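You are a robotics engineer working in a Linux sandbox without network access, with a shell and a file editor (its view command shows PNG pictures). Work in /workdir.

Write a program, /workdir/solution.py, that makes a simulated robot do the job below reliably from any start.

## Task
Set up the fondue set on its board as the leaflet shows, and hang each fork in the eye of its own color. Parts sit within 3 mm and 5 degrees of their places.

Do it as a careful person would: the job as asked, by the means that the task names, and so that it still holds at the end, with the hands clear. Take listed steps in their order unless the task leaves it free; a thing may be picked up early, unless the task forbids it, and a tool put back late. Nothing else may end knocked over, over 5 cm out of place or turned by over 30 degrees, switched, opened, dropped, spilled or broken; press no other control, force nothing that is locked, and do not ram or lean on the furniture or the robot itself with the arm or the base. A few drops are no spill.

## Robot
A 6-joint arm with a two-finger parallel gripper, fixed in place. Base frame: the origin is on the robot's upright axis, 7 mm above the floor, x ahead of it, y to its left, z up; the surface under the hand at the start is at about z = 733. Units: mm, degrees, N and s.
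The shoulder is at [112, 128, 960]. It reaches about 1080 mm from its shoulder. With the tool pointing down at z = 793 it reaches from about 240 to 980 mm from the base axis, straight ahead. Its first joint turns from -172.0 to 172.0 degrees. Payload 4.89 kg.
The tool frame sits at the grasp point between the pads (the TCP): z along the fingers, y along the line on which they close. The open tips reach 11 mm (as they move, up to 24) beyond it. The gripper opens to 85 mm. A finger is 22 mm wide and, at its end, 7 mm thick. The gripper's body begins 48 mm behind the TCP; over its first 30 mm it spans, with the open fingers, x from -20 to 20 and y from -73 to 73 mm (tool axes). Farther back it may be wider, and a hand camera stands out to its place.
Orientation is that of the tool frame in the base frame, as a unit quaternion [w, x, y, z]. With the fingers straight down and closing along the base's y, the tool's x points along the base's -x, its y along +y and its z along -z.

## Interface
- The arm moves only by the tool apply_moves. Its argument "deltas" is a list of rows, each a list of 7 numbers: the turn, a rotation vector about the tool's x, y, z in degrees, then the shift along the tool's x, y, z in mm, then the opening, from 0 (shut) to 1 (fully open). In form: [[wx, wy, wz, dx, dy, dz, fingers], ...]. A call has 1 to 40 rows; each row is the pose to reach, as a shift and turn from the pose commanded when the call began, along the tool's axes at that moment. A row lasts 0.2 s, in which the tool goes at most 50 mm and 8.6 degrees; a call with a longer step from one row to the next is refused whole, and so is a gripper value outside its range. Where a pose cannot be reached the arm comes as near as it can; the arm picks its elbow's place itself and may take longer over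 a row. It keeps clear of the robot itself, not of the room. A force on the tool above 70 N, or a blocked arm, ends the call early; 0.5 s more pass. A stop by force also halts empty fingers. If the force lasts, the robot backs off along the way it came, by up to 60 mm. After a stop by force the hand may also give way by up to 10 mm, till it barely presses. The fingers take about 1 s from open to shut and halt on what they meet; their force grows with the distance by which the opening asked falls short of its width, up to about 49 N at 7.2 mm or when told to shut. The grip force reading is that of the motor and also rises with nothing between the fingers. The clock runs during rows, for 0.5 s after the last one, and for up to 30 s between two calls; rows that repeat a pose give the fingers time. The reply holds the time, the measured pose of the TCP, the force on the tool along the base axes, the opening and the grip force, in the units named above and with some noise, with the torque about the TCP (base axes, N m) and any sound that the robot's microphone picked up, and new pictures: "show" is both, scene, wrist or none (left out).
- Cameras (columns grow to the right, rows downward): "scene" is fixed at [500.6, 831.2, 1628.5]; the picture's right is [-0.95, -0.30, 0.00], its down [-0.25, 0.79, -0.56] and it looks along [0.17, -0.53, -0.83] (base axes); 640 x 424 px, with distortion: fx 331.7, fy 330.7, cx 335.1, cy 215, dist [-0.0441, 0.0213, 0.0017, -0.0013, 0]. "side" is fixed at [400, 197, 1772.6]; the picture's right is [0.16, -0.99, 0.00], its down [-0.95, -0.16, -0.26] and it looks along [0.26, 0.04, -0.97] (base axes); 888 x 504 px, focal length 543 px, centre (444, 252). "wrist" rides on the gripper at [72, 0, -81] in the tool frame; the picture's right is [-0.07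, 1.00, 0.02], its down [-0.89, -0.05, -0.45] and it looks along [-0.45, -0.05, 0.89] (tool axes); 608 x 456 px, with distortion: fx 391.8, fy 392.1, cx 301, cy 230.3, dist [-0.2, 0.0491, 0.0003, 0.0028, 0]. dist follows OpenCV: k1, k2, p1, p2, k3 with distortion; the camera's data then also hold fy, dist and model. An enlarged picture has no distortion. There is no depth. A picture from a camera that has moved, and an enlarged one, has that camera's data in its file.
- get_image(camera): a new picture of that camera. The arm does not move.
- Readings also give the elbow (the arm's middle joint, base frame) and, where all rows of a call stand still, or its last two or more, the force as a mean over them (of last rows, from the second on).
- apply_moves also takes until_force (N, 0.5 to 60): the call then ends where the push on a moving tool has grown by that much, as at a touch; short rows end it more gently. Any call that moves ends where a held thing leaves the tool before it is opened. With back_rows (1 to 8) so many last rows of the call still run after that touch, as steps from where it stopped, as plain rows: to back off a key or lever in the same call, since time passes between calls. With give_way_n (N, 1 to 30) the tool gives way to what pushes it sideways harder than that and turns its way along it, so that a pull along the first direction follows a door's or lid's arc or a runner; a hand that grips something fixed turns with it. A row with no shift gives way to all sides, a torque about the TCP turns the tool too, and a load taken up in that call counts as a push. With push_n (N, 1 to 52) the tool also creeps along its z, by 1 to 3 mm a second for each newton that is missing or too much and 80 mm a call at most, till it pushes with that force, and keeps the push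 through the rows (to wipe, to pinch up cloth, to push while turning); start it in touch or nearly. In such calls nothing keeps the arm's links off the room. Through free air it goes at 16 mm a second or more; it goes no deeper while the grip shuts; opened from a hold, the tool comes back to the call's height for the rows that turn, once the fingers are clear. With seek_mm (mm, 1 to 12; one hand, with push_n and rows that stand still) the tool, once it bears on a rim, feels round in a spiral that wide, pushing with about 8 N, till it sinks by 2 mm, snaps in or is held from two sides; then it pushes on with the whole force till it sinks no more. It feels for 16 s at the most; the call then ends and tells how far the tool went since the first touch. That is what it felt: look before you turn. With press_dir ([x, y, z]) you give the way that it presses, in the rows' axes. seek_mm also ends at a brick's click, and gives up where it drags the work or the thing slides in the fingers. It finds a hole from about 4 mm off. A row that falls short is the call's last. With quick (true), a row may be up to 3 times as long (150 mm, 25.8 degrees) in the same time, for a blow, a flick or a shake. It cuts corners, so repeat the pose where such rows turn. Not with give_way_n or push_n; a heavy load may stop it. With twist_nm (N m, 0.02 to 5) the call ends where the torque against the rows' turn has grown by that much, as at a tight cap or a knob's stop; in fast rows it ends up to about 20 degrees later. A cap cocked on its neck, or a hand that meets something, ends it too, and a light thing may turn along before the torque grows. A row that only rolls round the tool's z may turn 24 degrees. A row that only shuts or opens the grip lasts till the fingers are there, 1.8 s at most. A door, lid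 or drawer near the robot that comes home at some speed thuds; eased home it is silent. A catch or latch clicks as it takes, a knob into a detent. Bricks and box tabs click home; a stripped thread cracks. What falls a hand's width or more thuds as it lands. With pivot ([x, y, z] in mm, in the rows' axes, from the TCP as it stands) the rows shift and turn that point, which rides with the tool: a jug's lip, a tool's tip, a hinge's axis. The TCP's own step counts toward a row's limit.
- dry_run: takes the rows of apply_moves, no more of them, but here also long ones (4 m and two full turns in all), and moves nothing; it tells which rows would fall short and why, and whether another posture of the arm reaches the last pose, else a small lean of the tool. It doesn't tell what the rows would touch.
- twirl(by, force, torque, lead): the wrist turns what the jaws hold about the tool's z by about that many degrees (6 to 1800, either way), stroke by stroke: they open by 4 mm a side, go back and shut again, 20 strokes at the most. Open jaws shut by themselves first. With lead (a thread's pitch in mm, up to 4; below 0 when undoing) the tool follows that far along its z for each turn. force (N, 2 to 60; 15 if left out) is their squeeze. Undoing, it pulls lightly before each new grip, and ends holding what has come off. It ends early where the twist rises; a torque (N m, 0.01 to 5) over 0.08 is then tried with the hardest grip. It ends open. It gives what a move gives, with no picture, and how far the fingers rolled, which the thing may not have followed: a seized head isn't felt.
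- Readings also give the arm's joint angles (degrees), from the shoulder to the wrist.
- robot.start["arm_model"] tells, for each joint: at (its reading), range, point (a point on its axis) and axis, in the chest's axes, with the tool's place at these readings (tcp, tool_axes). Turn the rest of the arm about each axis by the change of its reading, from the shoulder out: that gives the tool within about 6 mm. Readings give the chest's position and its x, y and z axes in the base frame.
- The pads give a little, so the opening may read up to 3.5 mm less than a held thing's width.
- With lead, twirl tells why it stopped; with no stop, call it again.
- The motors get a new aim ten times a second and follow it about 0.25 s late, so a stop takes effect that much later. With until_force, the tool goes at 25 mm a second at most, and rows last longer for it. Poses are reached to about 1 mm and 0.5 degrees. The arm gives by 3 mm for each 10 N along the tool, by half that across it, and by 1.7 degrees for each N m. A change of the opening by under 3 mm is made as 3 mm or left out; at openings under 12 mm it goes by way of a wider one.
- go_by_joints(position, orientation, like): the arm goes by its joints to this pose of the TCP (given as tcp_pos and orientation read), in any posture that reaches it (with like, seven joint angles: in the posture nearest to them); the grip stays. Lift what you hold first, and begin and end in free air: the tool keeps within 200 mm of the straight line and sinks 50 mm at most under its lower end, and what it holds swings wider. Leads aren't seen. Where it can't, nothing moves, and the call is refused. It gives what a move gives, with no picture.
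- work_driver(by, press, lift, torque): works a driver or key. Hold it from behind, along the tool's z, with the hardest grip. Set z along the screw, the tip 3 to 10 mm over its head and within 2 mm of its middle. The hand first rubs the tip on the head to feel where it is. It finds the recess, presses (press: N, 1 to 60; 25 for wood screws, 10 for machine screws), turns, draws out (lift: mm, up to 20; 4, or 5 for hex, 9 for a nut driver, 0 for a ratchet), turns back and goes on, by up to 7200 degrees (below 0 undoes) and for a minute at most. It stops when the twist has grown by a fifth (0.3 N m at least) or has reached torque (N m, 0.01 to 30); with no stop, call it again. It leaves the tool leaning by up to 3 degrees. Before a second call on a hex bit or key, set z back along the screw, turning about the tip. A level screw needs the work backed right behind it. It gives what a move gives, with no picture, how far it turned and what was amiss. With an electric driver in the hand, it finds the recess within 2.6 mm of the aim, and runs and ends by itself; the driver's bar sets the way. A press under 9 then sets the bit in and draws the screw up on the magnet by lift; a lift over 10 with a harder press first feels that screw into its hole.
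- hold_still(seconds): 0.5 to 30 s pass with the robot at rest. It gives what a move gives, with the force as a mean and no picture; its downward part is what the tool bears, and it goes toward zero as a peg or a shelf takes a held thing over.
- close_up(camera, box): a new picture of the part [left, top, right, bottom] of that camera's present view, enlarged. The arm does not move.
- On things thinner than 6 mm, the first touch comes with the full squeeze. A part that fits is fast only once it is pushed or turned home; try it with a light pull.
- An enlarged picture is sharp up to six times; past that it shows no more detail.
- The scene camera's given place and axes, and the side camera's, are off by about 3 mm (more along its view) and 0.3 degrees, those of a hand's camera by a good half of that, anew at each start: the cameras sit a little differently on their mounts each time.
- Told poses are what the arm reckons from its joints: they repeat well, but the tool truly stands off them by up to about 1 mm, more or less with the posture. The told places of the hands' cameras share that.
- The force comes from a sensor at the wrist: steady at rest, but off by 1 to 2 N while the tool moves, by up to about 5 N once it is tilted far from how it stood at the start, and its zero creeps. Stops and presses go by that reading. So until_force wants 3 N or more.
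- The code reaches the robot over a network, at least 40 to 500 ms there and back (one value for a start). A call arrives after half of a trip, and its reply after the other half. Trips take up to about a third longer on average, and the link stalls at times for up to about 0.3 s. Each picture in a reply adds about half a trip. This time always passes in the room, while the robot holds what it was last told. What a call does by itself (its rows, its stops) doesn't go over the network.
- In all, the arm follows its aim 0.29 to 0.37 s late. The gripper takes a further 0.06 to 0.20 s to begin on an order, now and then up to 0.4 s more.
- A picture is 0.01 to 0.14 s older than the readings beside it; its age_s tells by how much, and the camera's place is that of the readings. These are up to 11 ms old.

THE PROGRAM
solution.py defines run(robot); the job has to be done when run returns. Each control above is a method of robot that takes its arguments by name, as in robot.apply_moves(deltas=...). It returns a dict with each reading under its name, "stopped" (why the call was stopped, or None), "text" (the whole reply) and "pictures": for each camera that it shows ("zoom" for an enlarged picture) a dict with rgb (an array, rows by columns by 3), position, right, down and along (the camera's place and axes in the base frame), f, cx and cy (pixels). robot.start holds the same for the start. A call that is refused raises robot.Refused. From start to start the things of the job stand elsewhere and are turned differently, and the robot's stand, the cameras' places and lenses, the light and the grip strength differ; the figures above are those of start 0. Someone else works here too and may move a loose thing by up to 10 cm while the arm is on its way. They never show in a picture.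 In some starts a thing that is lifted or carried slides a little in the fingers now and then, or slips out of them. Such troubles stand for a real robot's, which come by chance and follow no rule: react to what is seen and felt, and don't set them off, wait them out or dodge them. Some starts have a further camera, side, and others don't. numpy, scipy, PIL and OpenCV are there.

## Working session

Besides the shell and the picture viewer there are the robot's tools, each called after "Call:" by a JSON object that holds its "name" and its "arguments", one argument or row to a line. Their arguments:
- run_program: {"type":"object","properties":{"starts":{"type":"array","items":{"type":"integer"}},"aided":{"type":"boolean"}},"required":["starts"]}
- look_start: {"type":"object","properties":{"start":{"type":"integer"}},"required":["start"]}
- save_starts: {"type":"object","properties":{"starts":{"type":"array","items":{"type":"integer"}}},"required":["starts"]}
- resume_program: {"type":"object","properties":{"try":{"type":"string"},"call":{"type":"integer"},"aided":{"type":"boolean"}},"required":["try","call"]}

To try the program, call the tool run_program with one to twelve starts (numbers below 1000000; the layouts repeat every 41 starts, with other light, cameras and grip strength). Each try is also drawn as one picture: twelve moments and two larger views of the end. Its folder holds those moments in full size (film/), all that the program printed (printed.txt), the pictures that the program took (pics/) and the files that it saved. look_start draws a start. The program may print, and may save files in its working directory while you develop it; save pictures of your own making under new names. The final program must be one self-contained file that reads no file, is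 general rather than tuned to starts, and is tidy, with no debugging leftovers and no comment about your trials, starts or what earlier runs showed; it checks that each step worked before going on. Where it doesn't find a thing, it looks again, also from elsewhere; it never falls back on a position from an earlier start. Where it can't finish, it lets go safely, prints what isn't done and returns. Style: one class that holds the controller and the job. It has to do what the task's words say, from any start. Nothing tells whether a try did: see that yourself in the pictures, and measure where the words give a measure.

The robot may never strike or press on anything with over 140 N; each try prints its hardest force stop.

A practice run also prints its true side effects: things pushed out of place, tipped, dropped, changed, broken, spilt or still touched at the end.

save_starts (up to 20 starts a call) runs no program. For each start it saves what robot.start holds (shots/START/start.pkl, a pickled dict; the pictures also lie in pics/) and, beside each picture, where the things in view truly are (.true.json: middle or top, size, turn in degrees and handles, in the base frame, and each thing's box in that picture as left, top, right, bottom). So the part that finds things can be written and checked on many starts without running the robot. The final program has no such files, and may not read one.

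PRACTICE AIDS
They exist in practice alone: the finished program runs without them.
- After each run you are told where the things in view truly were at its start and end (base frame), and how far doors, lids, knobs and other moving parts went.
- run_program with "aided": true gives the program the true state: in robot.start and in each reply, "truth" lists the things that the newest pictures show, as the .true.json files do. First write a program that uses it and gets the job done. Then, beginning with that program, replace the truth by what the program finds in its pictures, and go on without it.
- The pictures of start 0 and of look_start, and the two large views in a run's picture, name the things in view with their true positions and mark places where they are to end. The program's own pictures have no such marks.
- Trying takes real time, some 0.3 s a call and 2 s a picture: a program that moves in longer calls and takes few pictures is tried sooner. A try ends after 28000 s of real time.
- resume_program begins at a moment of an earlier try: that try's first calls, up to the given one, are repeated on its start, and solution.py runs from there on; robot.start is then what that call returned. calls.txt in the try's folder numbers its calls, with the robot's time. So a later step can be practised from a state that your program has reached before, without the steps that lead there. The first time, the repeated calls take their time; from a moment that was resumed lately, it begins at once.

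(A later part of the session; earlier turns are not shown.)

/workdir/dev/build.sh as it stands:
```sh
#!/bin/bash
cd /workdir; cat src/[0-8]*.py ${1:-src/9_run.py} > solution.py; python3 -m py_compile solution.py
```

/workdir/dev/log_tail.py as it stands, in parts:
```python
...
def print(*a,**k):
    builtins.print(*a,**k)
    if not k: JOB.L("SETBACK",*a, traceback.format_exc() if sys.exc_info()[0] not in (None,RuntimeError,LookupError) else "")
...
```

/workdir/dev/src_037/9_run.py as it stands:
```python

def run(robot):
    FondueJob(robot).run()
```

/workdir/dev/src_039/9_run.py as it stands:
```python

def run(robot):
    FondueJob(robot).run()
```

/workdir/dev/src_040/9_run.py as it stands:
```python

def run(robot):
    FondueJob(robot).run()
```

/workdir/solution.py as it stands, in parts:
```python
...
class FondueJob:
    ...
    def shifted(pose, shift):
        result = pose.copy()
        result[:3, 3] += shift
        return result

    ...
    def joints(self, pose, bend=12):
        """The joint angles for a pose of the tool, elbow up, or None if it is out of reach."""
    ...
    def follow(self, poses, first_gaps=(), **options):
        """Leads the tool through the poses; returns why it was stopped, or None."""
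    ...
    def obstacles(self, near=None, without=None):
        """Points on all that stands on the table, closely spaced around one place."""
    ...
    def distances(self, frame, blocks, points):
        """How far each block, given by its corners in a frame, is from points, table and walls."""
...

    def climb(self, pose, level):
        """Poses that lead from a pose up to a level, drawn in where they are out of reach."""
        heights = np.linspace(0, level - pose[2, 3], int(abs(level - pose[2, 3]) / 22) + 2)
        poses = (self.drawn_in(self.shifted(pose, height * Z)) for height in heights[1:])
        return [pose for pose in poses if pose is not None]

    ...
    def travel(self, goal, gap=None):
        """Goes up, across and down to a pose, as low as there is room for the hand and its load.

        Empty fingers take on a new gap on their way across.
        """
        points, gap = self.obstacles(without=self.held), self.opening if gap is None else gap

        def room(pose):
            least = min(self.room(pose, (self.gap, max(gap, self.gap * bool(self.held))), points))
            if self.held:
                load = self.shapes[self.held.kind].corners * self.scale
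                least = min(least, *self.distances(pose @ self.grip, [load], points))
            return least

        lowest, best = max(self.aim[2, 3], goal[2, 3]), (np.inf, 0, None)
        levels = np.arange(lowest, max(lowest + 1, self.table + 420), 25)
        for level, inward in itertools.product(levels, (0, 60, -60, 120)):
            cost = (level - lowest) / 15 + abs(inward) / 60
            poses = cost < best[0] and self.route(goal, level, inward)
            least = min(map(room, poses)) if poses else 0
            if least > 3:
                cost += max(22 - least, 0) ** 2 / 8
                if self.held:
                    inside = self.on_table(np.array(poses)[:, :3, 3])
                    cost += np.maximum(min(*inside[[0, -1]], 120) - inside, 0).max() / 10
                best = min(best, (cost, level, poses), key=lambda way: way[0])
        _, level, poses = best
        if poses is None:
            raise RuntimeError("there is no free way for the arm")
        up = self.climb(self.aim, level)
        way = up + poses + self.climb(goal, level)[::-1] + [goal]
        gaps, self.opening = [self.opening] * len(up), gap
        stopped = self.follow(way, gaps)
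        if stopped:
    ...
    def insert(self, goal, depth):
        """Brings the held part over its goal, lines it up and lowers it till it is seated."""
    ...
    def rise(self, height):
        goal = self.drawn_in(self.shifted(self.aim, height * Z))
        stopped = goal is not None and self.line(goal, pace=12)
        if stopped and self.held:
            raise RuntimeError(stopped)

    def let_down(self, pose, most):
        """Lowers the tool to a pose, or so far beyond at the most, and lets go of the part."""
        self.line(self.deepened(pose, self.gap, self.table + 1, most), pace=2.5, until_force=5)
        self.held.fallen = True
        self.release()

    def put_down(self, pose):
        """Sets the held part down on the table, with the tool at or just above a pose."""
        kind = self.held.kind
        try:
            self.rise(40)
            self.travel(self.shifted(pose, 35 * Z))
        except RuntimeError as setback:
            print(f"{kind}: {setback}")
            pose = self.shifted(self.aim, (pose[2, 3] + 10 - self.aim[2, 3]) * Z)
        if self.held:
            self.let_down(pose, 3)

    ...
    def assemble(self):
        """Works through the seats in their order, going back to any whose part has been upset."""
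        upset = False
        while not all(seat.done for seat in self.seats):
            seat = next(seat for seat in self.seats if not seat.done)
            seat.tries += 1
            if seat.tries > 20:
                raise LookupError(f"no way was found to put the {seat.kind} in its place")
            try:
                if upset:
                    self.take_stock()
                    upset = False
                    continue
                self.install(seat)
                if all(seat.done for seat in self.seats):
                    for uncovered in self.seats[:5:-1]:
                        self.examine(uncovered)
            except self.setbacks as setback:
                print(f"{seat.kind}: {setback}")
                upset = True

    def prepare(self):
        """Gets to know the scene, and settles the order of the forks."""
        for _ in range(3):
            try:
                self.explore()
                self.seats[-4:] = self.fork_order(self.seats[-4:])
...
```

```bash
cd /workdir && python3 - <<'E'
import sys; sys.path.insert(0,'dev'); from ed import *
sub('6','''        points, gap = self.obstacles(without=self.held), self.opening if gap is None else gap

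        def room(pose):
            least = min(self.room(pose, (self.gap, max(gap, self.gap * bool(self.held))), points))
            if self.held:
                load = self.shapes[self.held.kind].corners * self.scale
                least = min(least, *self.distances(pose @ self.grip, [load], points))
            return least

''','''        points, gap = self.obstacles(without=self.held), self.opening if gap is None else gap
''')
sub('6','''            least = min(map(room, poses)) if poses else 0
''','''            least = min(self.clearance(pose, gap, points) for pose in poses) if poses else 0
''')
sub('6','''- inside, 0).max() / 10
''','''- inside, 0).max() / 6
''')
sub('6','''    def climb(self, pose, level):''','''    def clearance(self, pose, gap, points):
        """The least room around the hand, the arm and the load, while the fingers go to a gap."""
        least = min(self.room(pose, (self.gap, max(gap, self.gap * bool(self.held))), points))
        if self.held:
            load = self.shapes[self.held.kind].corners * self.scale
            least = min(least, *self.distances(pose @ self.grip, [load], points))
        return least

    def climb(self, pose, level):''')
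sub('8','''    def let_down(self, pose, most):''','''    def lift(self):
        """Lifts the held part, and brings it away from the table's front edge if there is room."""
        self.rise(40)
        (outward, edge), points = self.borders[0], self.obstacles(without=self.held)
        way = []
        for distance in np.arange(15, 140 - edge + self.aim[:3, 3] @ outward, 15):
            pose = self.shifted(self.aim, distance * (0.3 * Z - outward))
            if self.joints(pose) is None or self.clearance(pose, self.gap, points) < 18:
                break
            way.append(pose)
        stopped = self.follow(way)
        if stopped:
            raise RuntimeError(stopped)

    def let_down(self, pose, most):''')
sub('8','''            self.rise(40)
            self.travel(self.shifted(pose, 35 * Z))''','''            self.lift()
            self.travel(self.shifted(pose, 35 * Z))''')
sub('8','''            self.rise(40)
            self.insert(grip.goal, depth)''','''            self.lift()
            self.insert(grip.goal, depth)''')
sub('8','''        upset = False
        while not all(seat.done for seat in self.seats):
            seat = next(seat for seat in self.seats if not seat.done)
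            seat.tries += 1
            if seat.tries > 20:
                raise LookupError(f"no way was found to put the {seat.kind} in its place")
            try:
                if upset:''','''        upset, seats = False, self.seats
        while not all(seat.done for seat in seats):
            seat = next(seat for seat in seats if not seat.done)
            seat.tries += 1
            if seat.tries > 20:
                raise LookupError(f"no way was found to put the {seat.kind} in its place")
            try:
                if upset:''')
sub('8','''                print(f"{seat.kind}: {setback}")
                upset = True
''','''                print(f"{seat.kind}: {setback}")
                upset = True
            except LookupError as trouble:
                if not seat.kind.endswith("fork"):      # only the forks don't build on each other
                    raise
                print(f"Leaving out the {seat.kind}: {trouble}")
                seats = [other for other in seats if other is not seat]
''')
E
dev/build.sh; awk 'length>100' solution.py; grep -n "lift" solution.py; dev/build.sh dev/log_tail.py
```

```text
1192:        """Whether a part, given by its own points, would catch on others if it were lifted."""
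1785:    def lift(self):
1809:            self.lift()
1890:        lift = -self.middle(part, stance) * (1, 1, 0) - self.body(part.kind, stance)[1].min(0) * Z
1891:        stance = self.shifted(stance, lift)
2027:            self.lift()
```

Call:
{"name": "run_program", "arguments": {
  "starts": [33,1059,1063,1064,1065,1066],
  "aided": true
}}

```text
start 33: the program ran to its end; ended at 1040 s after 434 calls; force stops 0; side effects: none; picture: runs/044_start33/film.png
truly, at the start (base frame, mm): fondue board middle [782.0, 364.0, 791.0], turned -160.0 degrees; burner cup middle [609.0, 352.0, 749.0], turned -24.0 degrees; burner cover middle [733.0, 155.0, 744.0], turned 27.0 degrees; stand leg middle [789.0, -4.0, 779.0], turned 124.0 degrees; stand leg middle [820.0, 18.0, 779.0], turned 124.0 degrees; stand leg middle [852.0, 39.0, 779.0], turned -59.0 degrees; stand ring middle [693.0, -147.0, 744.0], turned 1.0 degrees; fondue pot middle [607.0, 640.0, 766.0], turned -96.0 degrees; pot lid middle [845.0, 564.0, 755.0], turned 174.0 degrees; green fondue fork middle [613.0, 90.0, 757.0], turned -86.0 degrees; red fondue fork middle [604.0, -52.0, 757.0], turned -81.0 degrees; blue fondue fork middle [593.0, 47.0, 757.0], turned -105.0 degrees; yellow fondue fork middle [612.0, -7.0, 757.0], turned -94.0 degrees; fork rest middle [600.0, 23.0, 746.0], turned -86.0 degrees; leg rack middle [820.0, 18.0, 746.0], turned 34.0 degrees
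truly, at the end (base frame, mm): fondue board middle [782.0, 364.0, 791.0], turned -160.0 degrees; burner cup middle [818.0, 378.0, 765.0], turned 65.0 degrees; burner cover middle [818.0, 378.0, 780.0], turned 27.0 degrees; stand leg middle [834.0, 331.0, 789.0], turned 110.0 degrees; stand leg middle [850.0, 415.0, 789.0], turned 50.0 degrees; stand leg middle [769.0, 386.0, 789.0], turned -10.0 degrees; stand ring middle [817.0, 377.0, 827.0], turned 31.0 degrees; fondue pot middle [841.0, 396.0, 858.0], turned -140.0 degrees; pot lid middle [818.0, 378.0, 899.0], turned 174.0 degrees; green fondue fork middle [700.0, 317.0, 830.0], turned 20.0 degrees; red fondue fork middle [677.0, 381.0, 830.0], turned 20.0 degrees; blue fondue fork middle [712.0, 285.0, 830.0], turned -160.0 degrees; yellow fondue fork middle [689.0, 349.0, 830.0], turned 20.0 degrees; fork rest middle [600.0, 23.0, 746.0], turned -86.0 degrees
pot: it has slipped out of the fingers
The fondue set is set up.

start 1059: the program ran to its end; ended at 1239 s after 449 calls; force stops 0; side effects: none; picture: runs/044_start1059/film.png
truly, at the start (base frame, mm): fondue board middle [717.0, 276.0, 792.0], turned -90.0 degrees; burner cup middle [538.0, 289.0, 751.0], turned 69.0 degrees; burner cover middle [568.0, 185.0, 746.0], turned 115.0 degrees; stand leg middle [844.0, -93.0, 780.0], turned 68.0 degrees; stand leg middle [878.0, -107.0, 780.0], turned 68.0 degrees; stand leg middle [913.0, -120.0, 780.0], turned 68.0 degrees; stand ring middle [793.0, 35.0, 746.0], turned 82.0 degrees; fondue pot middle [704.0, 572.0, 767.0], turned -92.0 degrees; pot lid middle [523.0, 591.0, 756.0], turned 47.0 degrees; green fondue fork middle [637.0, -22.0, 759.0], turned -66.0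 degrees; red fondue fork middle [651.0, -52.0, 759.0], turned -71.0 degrees; blue fondue fork middle [634.0, 5.0, 759.0], turned -73.0 degrees; yellow fondue fork middle [651.0, -124.0, 759.0], turned -55.0 degrees; fork rest middle [630.0, -57.0, 748.0], turned -76.0 degrees
truly, at the end (base frame, mm): fondue board middle [717.0, 276.0, 792.0], turned -90.0 degrees; burner cup middle [717.0, 312.0, 766.0], turned 69.0 degrees; burner cover middle [718.0, 313.0, 780.0], turned 119.0 degrees; stand leg middle [766.0, 312.0, 790.0], turned 180.0 degrees; stand leg middle [694.0, 354.0, 790.0], turned 120.0 degrees; stand leg middle [693.0, 271.0, 790.0], turned 60.0 degrees; stand ring middle [718.0, 313.0, 827.0], turned 114.0 degrees; fondue pot middle [710.0, 342.0, 857.0], turned -73.0 degrees; pot lid middle [718.0, 313.0, 896.0], turned 2.0 degrees; green fondue fork middle [734.0, 185.0, 830.0], turned 90.0 degrees; red fondue fork middle [667.0, 185.0, 830.0], turned 90.0 degrees; blue fondue fork middle [767.0, 185.0, 830.0], turned 91.0 degrees; yellow fondue fork middle [701.0, 185.0, 830.0], turned 90.0 degrees
ring: it no longer lies where it was seen
ring: it has slipped out of the fingers
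The fondue set is set up.

start 1063: the program ran to its end; ended at 851 s after 390 calls; force stops 0; side effects: none; picture: runs/044_start1063/film.png
truly, at the start (base frame, mm): fondue board middle [723.0, 378.0, 798.0], turned -180.0 degrees; burner cup middle [768.0, 536.0, 756.0], turned -110.0 degrees; burner cover middle [558.0, 374.0, 751.0], turned 28.0 degrees; stand leg middle [855.0, -20.0, 786.0], turned 137.0 degrees; stand leg middle [880.0, 8.0, 786.0], turned 137.0 degrees; stand leg middle [906.0, 36.0, 786.0], turned 137.0 degrees; stand ring middle [819.0, 170.0, 751.0], turned -116.0 degrees; fondue pot middle [584.0, 682.0, 773.0], turned -88.0 degrees; pot lid middle [783.0, 684.0, 762.0], turned -98.0 degrees; green fondue fork middle [667.0, 108.0, 763.0], turned -86.0 degrees; red fondue fork middle [658.0, 176.0, 763.0], turned -81.0 degrees; blue fondue fork middle [671.0, 65.0, 763.0], turned -85.0 degrees; yellow fondue fork middle [673.0, 20.0, 763.0], turned -83.0 degrees; fork rest middle [648.0, 95.0, 752.0], turned -83.0 degrees
truly, at the end (base frame, mm): fondue board middle [723.0, 377.0, 798.0], turned -180.0 degrees; burner cup middle [761.0, 378.0, 771.0], turned -44.0 degrees; burner cover middle [761.0, 377.0, 786.0], turned 28.0 degrees; stand leg middle [761.0, 328.0, 796.0], turned 91.0 degrees; stand leg middle [804.0, 402.0, 796.0], turned 30.0 degrees; stand leg middle [718.0, 402.0, 796.0], turned 150.0 degrees; stand ring middle [761.0, 378.0, 834.0], turned -85.0 degrees; fondue pot middle [789.0, 388.0, 864.0], turned -160.0 degrees; pot lid middle [761.0, 377.0, 904.0], turned -98.0 degrees; green fondue fork middle [630.0, 360.0, 837.0], turned -180.0 degrees; red fondue fork middle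 [630.0, 428.0, 837.0], turned 0.0 degrees; blue fondue fork middle [630.0, 326.0, 837.0], turned 180.0 degrees; yellow fondue fork middle [631.0, 394.0, 837.0], turned -180.0 degrees; fork rest middle [648.0, 95.0, 752.0], turned -83.0 degrees
The fondue set is set up.

start 1064: the program ran to its end; ended at 910 s after 413 calls; force stops 0; side effects: none; picture: runs/044_start1064/film.png
truly, at the start (base frame, mm): fondue board middle [688.0, 283.0, 793.0], turned -59.0 degrees; burner cup middle [518.0, 246.0, 751.0], turned -166.0 degrees; burner cover middle [512.0, 391.0, 746.0], turned 17.0 degrees; stand leg middle [701.0, -66.0, 781.0], turned -109.0 degrees; stand leg middle [738.0, -76.0, 781.0], turned 74.0 degrees; stand leg middle [774.0, -87.0, 781.0], turned 74.0 degrees; stand ring middle [775.0, 82.0, 746.0], turned -18.0 degrees; fondue pot middle [581.0, 590.0, 768.0], turned -55.0 degrees; pot lid middle [810.0, 572.0, 757.0], turned -86.0 degrees; green fondue fork middle [616.0, 20.0, 759.0], turned -109.0 degrees; red fondue fork middle [631.0, 49.0, 759.0], turned -109.0 degrees; blue fondue fork middle [602.0, -19.0, 759.0], turned -109.0 degrees; yellow fondue fork middle [588.0, -58.0, 759.0], turned -109.0 degrees
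truly, at the end (base frame, mm): fondue board middle [685.0, 285.0, 793.0], turned -59.0 degrees; burner cup middle [666.0, 317.0, 767.0], turned -152.0 degrees; burner cover middle [665.0, 318.0, 781.0], turned 17.0 degrees; stand leg middle [708.0, 343.0, 791.0], turned -149.0 degrees; stand leg middle [623.0, 342.0, 791.0], turned 151.0 degrees; stand leg middle [666.0, 269.0, 791.0], turned 91.0 degrees; stand ring middle [666.0, 318.0, 829.0], turned 27.0 degrees; fondue pot middle [642.0, 338.0, 860.0], turned -39.0 degrees; pot lid middle [665.0, 318.0, 900.0], turned -86.0 degrees; green fondue fork middle [747.0, 214.0, 832.0], turned 121.0 degrees; red fondue fork middle [688.0, 180.0, 832.0], turned 121.0 degrees; blue fondue fork middle [776.0, 232.0, 832.0], turned 121.0 degrees; yellow fondue fork middle [717.0, 197.0, 832.0], turned 121.0 degrees; fork rest middle [591.0, 7.0, 748.0], turned -109.0 degrees
The fondue set is set up.

start 1065: the program ran to its end; ended at 902 s after 387 calls; force stops 0; side effects: none; picture: runs/044_start1065/film.png
truly, at the start (base frame, mm): fondue board middle [870.0, 286.0, 795.0], turned -100.0 degrees; burner cup middle [664.0, 190.0, 752.0], turned 163.0 degrees; burner cover middle [696.0, 283.0, 747.0], turned -74.0 degrees; stand leg middle [824.0, -165.0, 782.0], turned 85.0 degrees; stand leg middle [863.0, -169.0, 782.0], turned -95.0 degrees; stand leg middle [901.0, -172.0, 782.0], turned 85.0 degrees; stand ring middle [869.0, 12.0, 746.0], turned -164.0 degrees; fondue pot middle [722.0, 560.0, 769.0], turned -58.0 degrees; pot lid middle [925.0, 553.0, 757.0], turned -96.0 degrees; green fondue fork middle [717.0, 9.0, 760.0], turned -89.0 degrees; red fondue fork middle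 [715.0, -51.0, 760.0], turned -97.0 degrees; blue fondue fork middle [710.0, -95.0, 760.0], turned -113.0 degrees; yellow fondue fork middle [694.0, -144.0, 760.0], turned -102.0 degrees; fork rest middle [695.0, -70.0, 749.0], turned -97.0 degrees
truly, at the end (base frame, mm): fondue board middle [870.0, 286.0, 795.0], turned -100.0 degrees; burner cup middle [876.0, 324.0, 768.0], turned -91.0 degrees; burner cover middle [876.0, 323.0, 783.0], turned -74.0 degrees; stand leg middle [926.0, 315.0, 793.0], turned 170.0 degrees; stand leg middle [859.0, 371.0, 793.0], turned -70.0 degrees; stand leg middle [844.0, 285.0, 793.0], turned 50.0 degrees; stand ring middle [876.0, 324.0, 831.0], turned -134.0 degrees; fondue pot middle [871.0, 355.0, 863.0], turned -81.0 degrees; pot lid middle [877.0, 324.0, 904.0], turned -96.0 degrees; green fondue fork middle [870.0, 190.0, 834.0], turned 80.0 degrees; red fondue fork middle [803.0, 201.0, 834.0], turned 80.0 degrees; blue fondue fork middle [905.0, 184.0, 834.0], turned 81.0 degrees; yellow fondue fork middle [836.0, 195.0, 834.0], turned 80.0 degrees
The fondue set is set up.

start 1066: the program ran to its end; ended at 944 s after 409 calls; force stops 0; side effects: none; picture: runs/044_start1066/film.png
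truly, at the start (base frame, mm): fondue board middle [712.0, 311.0, 788.0], turned 66.0 degrees; burner cup middle [517.0, 378.0, 746.0], turned -168.0 degrees; burner cover middle [536.0, 231.0, 741.0], turned 95.0 degrees; stand leg middle [742.0, -100.0, 775.0], turned 122.0 degrees; stand leg middle [780.0, -88.0, 775.0], turned 124.0 degrees; stand leg middle [811.0, -66.0, 775.0], turned 124.0 degrees; stand ring middle [871.0, 49.0, 740.0], turned -106.0 degrees; fondue pot middle [566.0, 660.0, 763.0], turned -172.0 degrees; pot lid middle [748.0, 589.0, 751.0], turned 85.0 degrees; green fondue fork middle [621.0, 83.0, 752.0], turned -103.0 degrees; red fondue fork middle [632.0, 143.0, 752.0], turned -95.0 degrees; blue fondue fork middle [600.0, -7.0, 752.0], turned -103.0 degrees; yellow fondue fork middle [607.0, 50.0, 752.0], turned -113.0 degrees; fork rest middle [596.0, 65.0, 742.0], turned -103.0 degrees
truly, at the end (base frame, mm): fondue board middle [712.0, 311.0, 788.0], turned 66.0 degrees; burner cup middle [698.0, 276.0, 761.0], turned -168.0 degrees; burner cover middle [697.0, 276.0, 776.0], turned 95.0 degrees; stand leg middle [652.0, 296.0, 786.0], turned 156.0 degrees; stand leg middle [702.0, 227.0, 786.0], turned 96.0 degrees; stand leg middle [737.0, 306.0, 786.0], turned 36.0 degrees; stand ring middle [697.0, 277.0, 824.0], turned -91.0 degrees; fondue pot middle [696.0, 246.0, 854.0], turned 87.0 degrees; pot lid middle [697.0, 277.0, 895.0], turned 70.0 degrees; green fondue fork middle [734.0, 403.0, 827.0], turned 66.0 degrees; red fondue fork middle [797.0, 375.0, 827.0], turned 66.0 degrees; blue fondue fork middle [704.0, 417.0, 827.0], turned 66.0 degrees; yellow fondue fork middle [766.0, 389.0, 827.0], turned 66.0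 degrees; fork rest middle [596.0, 65.0, 742.0], turned -103.0 degrees
The fondue set is set up.
```

```bash
cd /workdir && dev/build.sh && cp solution.py dev/sol_045.py && rm -rf dev/src_045 && cp -r src dev/src_045 && md5sum solution.py && grep -c "^class " solution.py && (grep -nE "truth|open\(|pickle|imwrite|TODO" solution.py || echo clean) && tail -5 solution.py
```

```text
ca36603687618b892e5319b9cbccf7e8  solution.py
1
clean
        print(f"Not done: {', '.join(undone)}" if undone else "The fondue set is set up.")


def run(robot):
    FondueJob(robot).run()
```

Call:
{"name": "run_program", "arguments": {
  "starts": [2009,2010,2011,2012,2013,2014,2015,2016,2017,2018]
}}

```text
start 2009: the program ran to its end; ended at 992 s after 440 calls; force stops 0; side effects: none; picture: runs/045_start2009/film.png
truly, at the start (base frame, mm): fondue board middle [712.0, 311.0, 788.0], turned 66.0 degrees; burner cup middle [517.0, 378.0, 746.0], turned -168.0 degrees; burner cover middle [536.0, 231.0, 741.0], turned 95.0 degrees; stand leg middle [742.0, -100.0, 775.0], turned 122.0 degrees; stand leg middle [780.0, -88.0, 775.0], turned 124.0 degrees; stand leg middle [811.0, -66.0, 775.0], turned 124.0 degrees; stand ring middle [871.0, 49.0, 740.0], turned -106.0 degrees; fondue pot middle [566.0, 660.0, 763.0], turned -172.0 degrees; pot lid middle [748.0, 589.0, 751.0], turned 85.0 degrees; green fondue fork middle [621.0, 83.0, 752.0], turned -103.0 degrees; red fondue fork middle [632.0, 143.0, 752.0], turned -95.0 degrees; blue fondue fork middle [600.0, -7.0, 752.0], turned -103.0 degrees; yellow fondue fork middle [607.0, 50.0, 752.0], turned -113.0 degrees; fork rest middle [596.0, 65.0, 742.0], turned -103.0 degrees; leg rack middle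 [780.0, -88.0, 743.0], turned 34.0 degrees
truly, at the end (base frame, mm): fondue board middle [712.0, 311.0, 788.0], turned 66.0 degrees; burner cup middle [697.0, 276.0, 761.0], turned -13.0 degrees; burner cover middle [697.0, 277.0, 776.0], turned 95.0 degrees; stand leg middle [652.0, 296.0, 786.0], turned 156.0 degrees; stand leg middle [702.0, 228.0, 786.0], turned 96.0 degrees; stand leg middle [737.0, 306.0, 786.0], turned 36.0 degrees; stand ring middle [697.0, 276.0, 824.0], turned -92.0 degrees; fondue pot middle [696.0, 246.0, 854.0], turned 86.0 degrees; pot lid middle [697.0, 277.0, 895.0], turned 70.0 degrees; green fondue fork middle [735.0, 402.0, 827.0], turned 66.0 degrees; red fondue fork middle [797.0, 375.0, 827.0], turned 66.0 degrees; blue fondue fork middle [704.0, 416.0, 827.0], turned 66.0 degrees; yellow fondue fork middle [766.0, 389.0, 827.0], turned 66.0 degrees; fork rest middle [596.0, 65.0, 742.0], turned -103.0 degrees
cup: it has slipped out of the fingers
The fondue set is set up.

start 2010: the program ran to its end; ended at 1064 s after 486 calls; force stops 0; side effects: none; picture: runs/045_start2010/film.png
truly, at the start (base frame, mm): fondue board middle [840.0, 279.0, 792.0], turned -88.0 degrees; burner cup middle [708.0, 202.0, 752.0], turned 37.0 degrees; burner cover middle [705.0, 327.0, 747.0], turned 20.0 degrees; stand leg middle [873.0, -195.0, 780.0], turned 88.0 degrees; stand leg middle [910.0, -196.0, 780.0], turned 86.0 degrees; stand leg middle [947.0, -197.0, 780.0], turned 88.0 degrees; stand ring middle [895.0, -27.0, 746.0], turned 77.0 degrees; fondue pot middle [757.0, 576.0, 768.0], turned 93.0 degrees; pot lid middle [921.0, 502.0, 757.0], turned 24.0 degrees; green fondue fork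 middle [724.0, 0.0, 760.0], turned -100.0 degrees; red fondue fork middle [675.0, -122.0, 760.0], turned -100.0 degrees; blue fondue fork middle [696.0, -77.0, 760.0], turned -110.0 degrees; yellow fondue fork middle [710.0, -38.0, 760.0], turned -110.0 degrees; fork rest middle [685.0, -51.0, 748.0], turned -110.0 degrees
truly, at the end (base frame, mm): fondue board middle [840.0, 279.0, 792.0], turned -88.0 degrees; burner cup middle [839.0, 315.0, 766.0], turned 37.0 degrees; burner cover middle [839.0, 315.0, 781.0], turned 21.0 degrees; stand leg middle [887.0, 317.0, 790.0], turned -178.0 degrees; stand leg middle [813.0, 356.0, 790.0], turned 122.0 degrees; stand leg middle [816.0, 273.0, 790.0], turned 62.0 degrees; stand ring middle [838.0, 316.0, 827.0], turned 107.0 degrees; fondue pot middle [829.0, 343.0, 858.0], turned -69.0 degrees; pot lid middle [839.0, 315.0, 897.0], turned 24.0 degrees; green fondue fork middle [860.0, 189.0, 830.0], turned 92.0 degrees; red fondue fork middle [793.0, 186.0, 830.0], turned 92.0 degrees; blue fondue fork middle [894.0, 190.0, 830.0], turned 92.0 degrees; yellow fondue fork middle [827.0, 187.0, 830.0], turned -88.0 degrees
yellow fork: it has slipped out of the fingers
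The fondue set is set up.

start 2011: the program ran to its end; ended at 1004 s after 420 calls; force stops 0; side effects: none; picture: runs/045_start2011/film.png
truly, at the start (base frame, mm): fondue board middle [743.0, 232.0, 792.0], turned 102.0 degrees; burner cup middle [573.0, 160.0, 750.0], turned 43.0 degrees; burner cover middle [546.0, 348.0, 745.0], turned 7.0 degrees; stand leg middle [754.0, -198.0, 780.0], turned 108.0 degrees; stand leg middle [790.0, -186.0, 780.0], turned 108.0 degrees; stand leg middle [826.0, -174.0, 780.0], turned 108.0 degrees; stand ring middle [797.0, -34.0, 745.0], turned -119.0 degrees; fondue pot middle [615.0, 535.0, 767.0], turned -51.0 degrees; pot lid middle [795.0, 508.0, 755.0], turned 160.0 degrees; green fondue fork middle [644.0, -13.0, 759.0], turned -100.0 degrees; red fondue fork middle [619.0, -149.0, 759.0], turned -100.0 degrees; blue fondue fork middle [628.0, -104.0, 759.0], turned -100.0 degrees; yellow fondue fork middle [636.0, -70.0, 759.0], turned -92.0 degrees; drip pan middle [549.0, 689.0, 744.0], turned -40.0 degrees
truly, at the end (base frame, mm): fondue board middle [742.0, 232.0, 792.0], turned 102.0 degrees; burner cup middle [750.0, 195.0, 765.0], turned 58.0 degrees; burner cover middle [750.0, 195.0, 780.0], turned 7.0 degrees; stand leg middle [702.0, 185.0, 790.0], turned 12.0 degrees; stand leg middle [784.0, 158.0, 790.0], turned 132.0 degrees; stand leg middle [765.0, 242.0, 790.0], turned 72.0 degrees; stand ring middle [750.0, 195.0, 828.0], turned -104.0 degrees; fondue pot middle [766.0, 169.0, 859.0], turned 121.0 degrees; pot lid middle [750.0, 195.0, 899.0], turned 130.0 degrees; green fondue fork middle [706.0, 320.0, 831.0], turned 102.0 degrees; red fondue fork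 middle [773.0, 334.0, 831.0], turned 102.0 degrees; blue fondue fork middle [673.0, 312.0, 831.0], turned 102.0 degrees; yellow fondue fork middle [739.0, 326.0, 831.0], turned 100.0 degrees; fork rest middle [612.0, -78.0, 747.0], turned -100.0 degrees
The fondue set is set up.

start 2012: the program ran to its end; ended at 839 s after 396 calls; force stops 0; side effects: none; picture: runs/045_start2012/film.png
truly, at the start (base frame, mm): fondue board middle [871.0, 322.0, 791.0], turned -110.0 degrees; burner cup middle [693.0, 523.0, 749.0], turned -4.0 degrees; burner cover middle [651.0, 300.0, 743.0], turned -117.0 degrees; stand leg middle [939.0, -9.0, 778.0], turned 79.0 degrees; stand leg middle [977.0, -17.0, 778.0], turned 79.0 degrees; stand leg middle [1015.0, -25.0, 778.0], turned 79.0 degrees; stand ring middle [869.0, 79.0, 743.0], turned -29.0 degrees; fondue pot middle [738.0, 651.0, 765.0], turned -92.0 degrees; pot lid middle [885.0, 549.0, 754.0], turned 7.0 degrees; green fondue fork middle [726.0, 173.0, 756.0], turned -84.0 degrees; red fondue fork middle [733.0, 123.0, 756.0], turned -97.0 degrees; blue fondue fork middle [728.0, 77.0, 756.0], turned -97.0 degrees; yellow fondue fork middle [722.0, 31.0, 756.0], turned -97.0 degrees; fork rest middle [712.0, 103.0, 745.0], turned -97.0 degrees
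truly, at the end (base frame, mm): fondue board middle [871.0, 322.0, 791.0], turned -110.0 degrees; burner cup middle [884.0, 358.0, 764.0], turned -54.0 degrees; burner cover middle [884.0, 358.0, 779.0], turned -117.0 degrees; stand leg middle [875.0, 407.0, 789.0], turned 99.0 degrees; stand leg middle [845.0, 326.0, 789.0], turned 40.0 degrees; stand leg middle [931.0, 341.0, 789.0], turned 160.0 degrees; stand ring middle [884.0, 358.0, 828.0], turned 16.0 degrees; fondue pot middle [885.0, 389.0, 859.0], turned -91.0 degrees; pot lid middle [884.0, 358.0, 900.0], turned 22.0 degrees; green fondue fork middle [854.0, 227.0, 831.0], turned 70.0 degrees; red fondue fork middle [788.0, 251.0, 831.0], turned 70.0 degrees; blue fondue fork middle [887.0, 215.0, 831.0], turned 70.0 degrees; yellow fondue fork middle [822.0, 239.0, 831.0], turned 70.0 degrees
The fondue set is set up.

start 2013: the program ran to its end; ended at 962 s after 438 calls; force stops 0; side effects: none; picture: runs/045_start2013/film.png
truly, at the start (base frame, mm): fondue board middle [709.0, 234.0, 798.0], turned -106.0 degrees; burner cup middle [546.0, 183.0, 758.0], turned 85.0 degrees; burner cover middle [530.0, 332.0, 753.0], turned 51.0 degrees; stand leg middle [840.0, -115.0, 786.0], turned 101.0 degrees; stand leg middle [877.0, -108.0, 786.0], turned -78.0 degrees; stand leg middle [913.0, -101.0, 786.0], turned -80.0 degrees; stand ring middle [835.0, 72.0, 752.0], turned 25.0 degrees; fondue pot middle [552.0, 531.0, 774.0], turned 111.0 degrees; pot lid middle [748.0, 538.0, 763.0], turned 10.0 degrees; green fondue fork middle [645.0, -109.0, 766.0], turned -85.0 degrees; red fondue fork middle [648.0, -79.0, 766.0], turned -91.0 degrees; blue fondue fork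 middle [649.0, 16.0, 766.0], turned -83.0 degrees; yellow fondue fork middle [644.0, -20.0, 766.0], turned -81.0 degrees
truly, at the end (base frame, mm): fondue board middle [710.0, 234.0, 798.0], turned -106.0 degrees; burner cup middle [720.0, 268.0, 772.0], turned 69.0 degrees; burner cover middle [720.0, 269.0, 787.0], turned 51.0 degrees; stand leg middle [766.0, 256.0, 797.0], turned 164.0 degrees; stand leg middle [708.0, 315.0, 797.0], turned -76.0 degrees; stand leg middle [685.0, 236.0, 797.0], turned -136.0 degrees; stand ring middle [720.0, 269.0, 833.0], turned 40.0 degrees; fondue pot middle [719.0, 299.0, 863.0], turned -86.0 degrees; pot lid middle [720.0, 269.0, 903.0], turned 10.0 degrees; green fondue fork middle [700.0, 143.0, 836.0], turned 74.0 degrees; red fondue fork middle [637.0, 160.0, 836.0], turned 74.0 degrees; blue fondue fork middle [733.0, 133.0, 836.0], turned 74.0 degrees; yellow fondue fork middle [668.0, 151.0, 836.0], turned 74.0 degrees
red fork: it has slipped out of the fingers
The fondue set is set up.

start 2014: the program ran to its end; ended at 1004 s after 435 calls; force stops 0; side effects: none; picture: runs/045_start2014/film.png
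truly, at the start (base frame, mm): fondue board middle [798.0, 88.0, 797.0], turned -109.0 degrees; burner cup middle [599.0, 96.0, 753.0], turned 21.0 degrees; burner cover middle [594.0, 164.0, 748.0], turned -42.0 degrees; stand leg middle [623.0, -288.0, 784.0], turned 83.0 degrees; stand leg middle [662.0, -293.0, 784.0], turned 83.0 degrees; stand leg middle [701.0, -298.0, 784.0], turned -99.0 degrees; stand ring middle [781.0, -144.0, 747.0], turned -106.0 degrees; fondue pot middle [865.0, 428.0, 771.0], turned -69.0 degrees; pot lid middle [608.0, 404.0, 759.0], turned 149.0 degrees; green fondue fork middle [606.0, -20.0, 759.0], turned -112.0 degrees; red fondue fork middle [602.0, -74.0, 759.0], turned -105.0 degrees; blue fondue fork middle [591.0, -114.0, 759.0], turned -105.0 degrees; yellow fondue fork middle [592.0, -160.0, 758.0], turned -103.0 degrees; fork rest middle [578.0, -89.0, 748.0], turned -105.0 degrees; leg rack middle [662.0, -293.0, 750.0], turned -7.0 degrees
truly, at the end (base frame, mm): fondue board middle [798.0, 88.0, 797.0], turned -109.0 degrees; burner cup middle [811.0, 125.0, 769.0], turned 6.0 degrees; burner cover middle [811.0, 124.0, 785.0], turned -42.0 degrees; stand leg middle [860.0, 108.0, 795.0], turned 160.0 degrees; stand leg middle [802.0, 175.0, 795.0], turned 101.0 degrees; stand leg middle [772.0, 92.0, 795.0], turned -139.0 degrees; stand ring middle [811.0, 125.0, 834.0], turned -91.0 degrees; fondue pot middle [811.0, 157.0, 866.0], turned -89.0 degrees; pot lid middle [811.0, 125.0, 908.0], turned 134.0 degrees; green fondue fork middle [782.0, -9.0, 837.0], turned 70.0 degrees; red fondue fork middle [715.0, 15.0, 837.0], turned 71.0 degrees; blue fondue fork middle [817.0, -21.0, 837.0], turned 70.0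 degrees; yellow fondue fork middle [749.0, 2.0, 837.0], turned 71.0 degrees; fork rest middle [579.0, -89.0, 748.0], turned -105.0 degrees
The fondue set is set up.

start 2015: the program ran to its end; ended at 1293 s after 561 calls; force stops 0; side effects: none; picture: runs/045_start2015/film.png
truly, at the start (base frame, mm): fondue board middle [643.0, 148.0, 794.0], turned -99.0 degrees; burner cup middle [843.0, 219.0, 751.0], turned -149.0 degrees; burner cover middle [679.0, 329.0, 745.0], turned 152.0 degrees; stand leg middle [724.0, -231.0, 781.0], turned 63.0 degrees; stand leg middle [759.0, -249.0, 781.0], turned 63.0 degrees; stand leg middle [794.0, -267.0, 781.0], turned 62.0 degrees; stand ring middle [749.0, -91.0, 745.0], turned -93.0 degrees; fondue pot middle [637.0, 468.0, 768.0], turned -20.0 degrees; pot lid middle [840.0, 356.0, 756.0], turned 91.0 degrees; green fondue fork middle [564.0, -134.0, 757.0], turned -110.0 degrees; red fondue fork middle [552.0, -170.0, 757.0], turned -108.0 degrees; blue fondue fork middle [580.0, -84.0, 757.0], turned -108.0 degrees; yellow fondue fork middle [594.0, -42.0, 757.0], turned -108.0 degrees
truly, at the end (base frame, mm): fondue board middle [643.0, 148.0, 794.0], turned -99.0 degrees; burner cup middle [649.0, 187.0, 766.0], turned 151.0 degrees; burner cover middle [649.0, 188.0, 782.0], turned 107.0 degrees; stand leg middle [700.0, 180.0, 792.0], turned 171.0 degrees; stand leg middle [630.0, 236.0, 792.0], turned 111.0 degrees; stand leg middle [617.0, 147.0, 792.0], turned 51.0 degrees; stand ring middle [650.0, 188.0, 832.0], turned -63.0 degrees; fondue pot middle [642.0, 219.0, 864.0], turned -78.0 degrees; pot lid middle [649.0, 187.0, 906.0], turned 91.0 degrees; green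 fondue fork middle [646.0, 49.0, 835.0], turned 81.0 degrees; red fondue fork middle [575.0, 60.0, 835.0], turned 81.0 degrees; blue fondue fork middle [681.0, 44.0, 835.0], turned -99.0 degrees; yellow fondue fork middle [610.0, 55.0, 835.0], turned 81.0 degrees; fork rest middle [554.0, -100.0, 746.0], turned -108.0 degrees
red fork: it has slipped out of the fingers
The fondue set is set up.

start 2016: the program ran to its end; ended at 1040 s after 461 calls; force stops 0; side effects: none; picture: runs/045_start2016/film.png
truly, at the start (base frame, mm): fondue board middle [896.0, 47.0, 802.0], turned 89.0 degrees; burner cup middle [728.0, 57.0, 760.0], turned 135.0 degrees; burner cover middle [732.0, 177.0, 755.0], turned -126.0 degrees; stand leg middle [849.0, -330.0, 790.0], turned 74.0 degrees; stand leg middle [885.0, -340.0, 790.0], turned 74.0 degrees; stand leg middle [921.0, -351.0, 790.0], turned 74.0 degrees; stand ring middle [879.0, -183.0, 755.0], turned -116.0 degrees; fondue pot middle [719.0, 342.0, 777.0], turned -162.0 degrees; pot lid middle [921.0, 274.0, 766.0], turned 73.0 degrees; green fondue fork middle [700.0, -287.0, 769.0], turned -85.0 degrees; red fondue fork middle [700.0, -213.0, 769.0], turned -81.0 degrees; blue fondue fork middle [705.0, -166.0, 769.0], turned -90.0 degrees; yellow fondue fork middle [704.0, -253.0, 769.0], turned -90.0 degrees; fork rest middle [684.0, -231.0, 757.0], turned -90.0 degrees; leg rack middle [885.0, -340.0, 758.0], turned -16.0 degrees
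truly, at the end (base frame, mm): fondue board middle [896.0, 47.0, 802.0], turned 89.0 degrees; burner cup middle [896.0, 9.0, 775.0], turned 135.0 degrees; burner cover middle [896.0, 9.0, 790.0], turned -126.0 degrees; stand leg middle [847.0, 10.0, 800.0], turned 179.0 degrees; stand leg middle [920.0, -34.0, 800.0], turned 119.0 degrees; stand leg middle [921.0, 51.0, 800.0], turned 59.0 degrees; stand ring middle [895.0, 9.0, 838.0], turned -69.0 degrees; fondue pot middle [906.0, -21.0, 868.0], turned 109.0 degrees; pot lid middle [896.0, 9.0, 909.0], turned 73.0 degrees; green fondue fork middle [881.0, 139.0, 841.0], turned 89.0 degrees; red fondue fork middle [949.0, 138.0, 841.0], turned 89.0 degrees; blue fondue fork middle [848.0, 140.0, 841.0], turned 89.0 degrees; yellow fondue fork middle [915.0, 139.0, 841.0], turned 89.0 degrees
leg: it has slipped out of the fingers
ring: the fingers did not close on it
The fondue set is set up.

start 2017: the program ran to its end; ended at 944 s after 378 calls; force stops 0; side effects: none; picture: runs/045_start2017/film.png
truly, at the start (base frame, mm): fondue board middle [692.0, 67.0, 793.0], turned -68.0 degrees; burner cup middle [531.0, 12.0, 751.0], turned -127.0 degrees; burner cover middle [665.0, 248.0, 746.0], turned 111.0 degrees; stand leg middle [664.0, -230.0, 780.0], turned 65.0 degrees; stand leg middle [698.0, -245.0, 780.0], turned 67.0 degrees; stand leg middle [732.0, -261.0, 780.0], turned 65.0 degrees; stand ring middle [710.0, -125.0, 746.0], turned -96.0 degrees; fondue pot middle [818.0, 433.0, 768.0], turned -154.0 degrees; pot lid middle [628.0, 431.0, 757.0], turned -159.0 degrees; green fondue fork middle [560.0, -101.0, 759.0], turned -100.0 degrees; red fondue fork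 middle [542.0, -194.0, 759.0], turned -93.0 degrees; blue fondue fork middle [548.0, -159.0, 759.0], turned -104.0 degrees; yellow fondue fork middle [534.0, -240.0, 759.0], turned -100.0 degrees; fork rest middle [527.0, -167.0, 748.0], turned -100.0 degrees; leg rack middle [698.0, -245.0, 749.0], turned -25.0 degrees
truly, at the end (base frame, mm): fondue board middle [692.0, 67.0, 793.0], turned -68.0 degrees; burner cup middle [678.0, 102.0, 766.0], turned -112.0 degrees; burner cover middle [678.0, 102.0, 781.0], turned 111.0 degrees; stand leg middle [723.0, 120.0, 791.0], turned 22.0 degrees; stand leg middle [640.0, 131.0, 791.0], turned 141.0 degrees; stand leg middle [671.0, 53.0, 791.0], turned 82.0 degrees; stand ring middle [678.0, 101.0, 828.0], turned -36.0 degrees; fondue pot middle [658.0, 124.0, 858.0], turned -49.0 degrees; pot lid middle [678.0, 101.0, 898.0], turned 171.0 degrees; green fondue fork middle [741.0, -13.0, 831.0], turned 111.0 degrees; red fondue fork middle [679.0, -37.0, 831.0], turned 112.0 degrees; blue fondue fork middle [773.0, 0.0, 831.0], turned 112.0 degrees; yellow fondue fork middle [710.0, -25.0, 831.0], turned 112.0 degrees; fork rest middle [527.0, -167.0, 748.0], turned -100.0 degrees
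The fondue set is set up.

start 2018: the program ran to its end; ended at 1069 s after 430 calls; force stops 0; side effects: none; picture: runs/045_start2018/film.png
truly, at the start (base frame, mm): fondue board middle [740.0, 125.0, 801.0], turned 4.0 degrees; burner cup middle [557.0, -13.0, 761.0], turned -22.0 degrees; burner cover middle [560.0, 102.0, 756.0], turned 104.0 degrees; stand leg middle [810.0, -265.0, 789.0], turned 110.0 degrees; stand leg middle [849.0, -260.0, 789.0], turned 112.0 degrees; stand leg middle [883.0, -246.0, 789.0], turned 112.0 degrees; stand ring middle [752.0, -32.0, 755.0], turned 83.0 degrees; fondue pot middle [633.0, 450.0, 777.0], turned 97.0 degrees; pot lid middle [854.0, 419.0, 766.0], turned 99.0 degrees; green fondue fork middle [602.0, -248.0, 767.0], turned -87.0 degrees; red fondue fork middle [595.0, -167.0, 767.0], turned -81.0 degrees; blue fondue fork middle [600.0, -202.0, 767.0], turned -87.0 degrees; yellow fondue fork middle [597.0, -97.0, 767.0], turned -88.0 degrees
truly, at the end (base frame, mm): fondue board middle [740.0, 125.0, 801.0], turned 4.0 degrees; burner cup middle [703.0, 121.0, 775.0], turned -52.0 degrees; burner cover middle [702.0, 122.0, 790.0], turned 81.0 degrees; stand leg middle [699.0, 170.0, 799.0], turned 94.0 degrees; stand leg middle [663.0, 95.0, 799.0], turned 34.0 degrees; stand leg middle [746.0, 100.0, 799.0], turned 154.0 degrees; stand ring middle [702.0, 121.0, 836.0], turned 113.0 degrees; fondue pot middle [676.0, 109.0, 867.0], turned 24.0 degrees; pot lid middle [703.0, 122.0, 906.0], turned 99.0 degrees; green fondue fork middle [829.0, 148.0, 839.0], turned 4.0 degrees; red fondue fork middle [833.0, 81.0, 839.0], turned -176.0 degrees; blue fondue fork middle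 [827.0, 180.0, 839.0], turned 4.0 degrees; yellow fondue fork middle [831.0, 114.0, 839.0], turned 4.0 degrees; fork rest middle [579.0, -180.0, 757.0], turned -87.0 degrees
cover: the fingers did not close on it
The fondue set is set up.
```

```bash
cd /workdir && md5sum solution.py runs/045_start2009/solution.py runs/045_start2018/solution.py && python3 - <<'E'
import numpy as np,cv2,glob
# board; cup; cover; 3 legs; ring; pot; lid; green, red, blue, yellow  (x y z turn), from the run's true end state
D={2009:"712 311 788 66;697 276 761 0;697 277 776 0;652 296 786 156;702 228 786 96;737 306 786 36;697 276 824 0;696 246 854 86;697 277 895 0;735 402 827 66;797 375 827 66;704 416 827 66;766 389 827 66",
2010:"840 279 792 -88;839 315 766 0;839 315 781 0;887 317 790 -178;813 356 790 122;816 273 790 62;838 316 827 0;829 343 858 -69;839 315 897 0;860 189 830 92;793 186 830 92;894 190 830 92;827 187 830 -88",
2011:"742 232 792 102;750 195 765 0;750 195 780 0;702 185 790 12;784 158 790 132;765 242 790 72;750 195 828 0;766 169 859 121;750 195 899 0;706 320 831 102;773 334 831 102;673 312 831 102;739 326 831 100",
2012:"871 322 791 -110;884 358 764 0;884 358 779 0;875 407 789 99;845 326 789 40;931 341 789 160;884 358 828 0;885 389 859 -91;884 358 900 0;854 227 831 70;788 251 831 70;887 215 831 70;822 239 831 70",
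2013:"710 234 798 -106;720 268 772 0;720 269 787 0;766 256 797 164;708 315 797 -76;685 236 797 -136;720 269 833 0;719 299 863 -86;720 269 903 0;700 143 836 74;637 160 836 74;733 133 836 74;668 151 836 74",
2014:"798 88 797 -109;811 125 769 0;811 124 785 0;860 108 795 160;802 175 795 101;772 92 795 -139;811 125 834 0;811 157 866 -89;811 125 908 0;782 -9 837 70;715 15 837 71;817 -21 837 70;749 2 837 71",
2015:"643 148 794 -99;649 187 766 0;649 188 782 0;700 180 792 171;630 236 792 111;617 147 792 51;650 188 832 0;642 219 864 -78;649 187 906 0;646 49 835 81;575 60 835 81;681 44 835 -99;610 55 835 81",
2016:"896 47 802 89;896 9 775 0;896 9 790 0;847 10 800 179;920 -34 800 119;921 51 800 59;895 9 838 0;906 -21 868 109;896 9 909 0;881 139 841 89;949 138 841 89;848 140 841 89;915 139 841 89",
2017:"692 67 793 -68;678 102 766 0;678 102 781 0;723 120 791 22;640 131 791 141;671 53 791 82;678 101 828 0;658 124 858 -49;678 101 898 0;741 -13 831 111;679 -37 831 112;773 0 831 112;710 -25 831 112",
2018:"740 125 801 4;703 121 775 0;702 122 790 0;699 170 799 94;663 95 799 34;746 100 799 154;702 121 836 0;676 109 867 24;703 122 906 0;829 148 839 4;833 81 839 -176;827 180 839 4;831 114 839 4"}
d=lambda a:np.array([np.cos(np.radians(a)),np.sin(np.radians(a)),0]); S=np.array([-40.,0,0]); Z=np.array([0,0,1.]); w=lambda a,p:abs((a+p/2)%p-p/2)
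for n,t in D.items():
    A=np.array([r.split() for r in t.split(';')],float); b=A[0]; R=np.array([d(b[3]),d(b[3]+90),Z]); L=(A[1:,:3]-b[:3])@R.T; T=A[1:,3]-b[3]
    ang=[min((90,210,330),key=lambda a:np.linalg.norm(S+52*d(a)-l)) for l in L[2:5]]
    N=np.array([S+30*Z,S+45.7*Z,*[S+52*d(a)+56*Z for a in ang],S+95.6*Z,S+32*d(200)+127.8*Z,S+170.8*Z,*[(98,y,98.5) for y in(18,-54,54,-18)]])-58*Z
    k=(L*N).sum()/(N*N).sum(); e=np.linalg.norm(L-k*N,axis=1)
    print(n,'size %.3f worst %.1f mm, %.0f deg'%(k,e.max(),max(*[w(T[2+i]-a,180) for i,a in enumerate(ang)],w(T[6]-20,360),*w(T[8:],180))),sorted(ang))
ims=[cv2.imread(f'runs/045_start{n}/film.png')[400:600,965:1275] for n in D]
cv2.imwrite('v/a.jpg',cv2.resize(np.vstack([np.hstack(ims[:5]),np.hstack(ims[5:])]),None,fx=1.25,fy=1.25,interpolation=cv2.INTER_CUBIC),[1,92])
E
```

```text
ca36603687618b892e5319b9cbccf7e8  solution.py
ca36603687618b892e5319b9cbccf7e8  runs/045_start2009/solution.py
ca36603687618b892e5319b9cbccf7e8  runs/045_start2018/solution.py
2009 size 0.947 worst 1.5 mm, 0 deg [90, 210, 330]
2010 size 0.928 worst 2.0 mm, 1 deg [90, 210, 330]
2011 size 0.951 worst 1.0 mm, 2 deg [90, 210, 330]
2012 size 0.969 worst 1.6 mm, 1 deg [90, 210, 330]
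2013 size 0.925 worst 1.6 mm, 0 deg [90, 210, 330]
2014 size 0.987 worst 1.6 mm, 1 deg [90, 210, 330]
2015 size 0.996 worst 1.3 mm, 1 deg [90, 210, 330]
2016 size 0.946 worst 1.8 mm, 0 deg [90, 210, 330]
2017 size 0.936 worst 1.6 mm, 1 deg [90, 210, 330]
2018 size 0.928 worst 1.8 mm, 0 deg [90, 210, 330]
```

View /workdir/v/a.jpg

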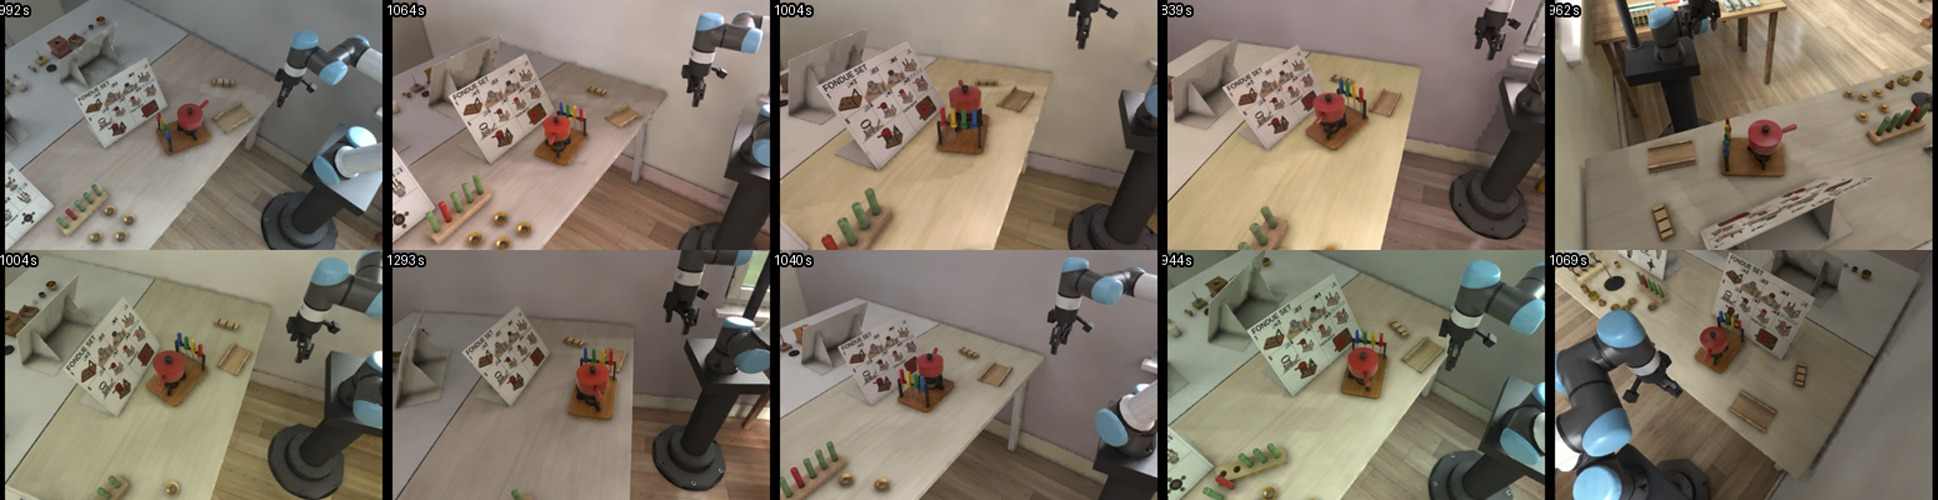

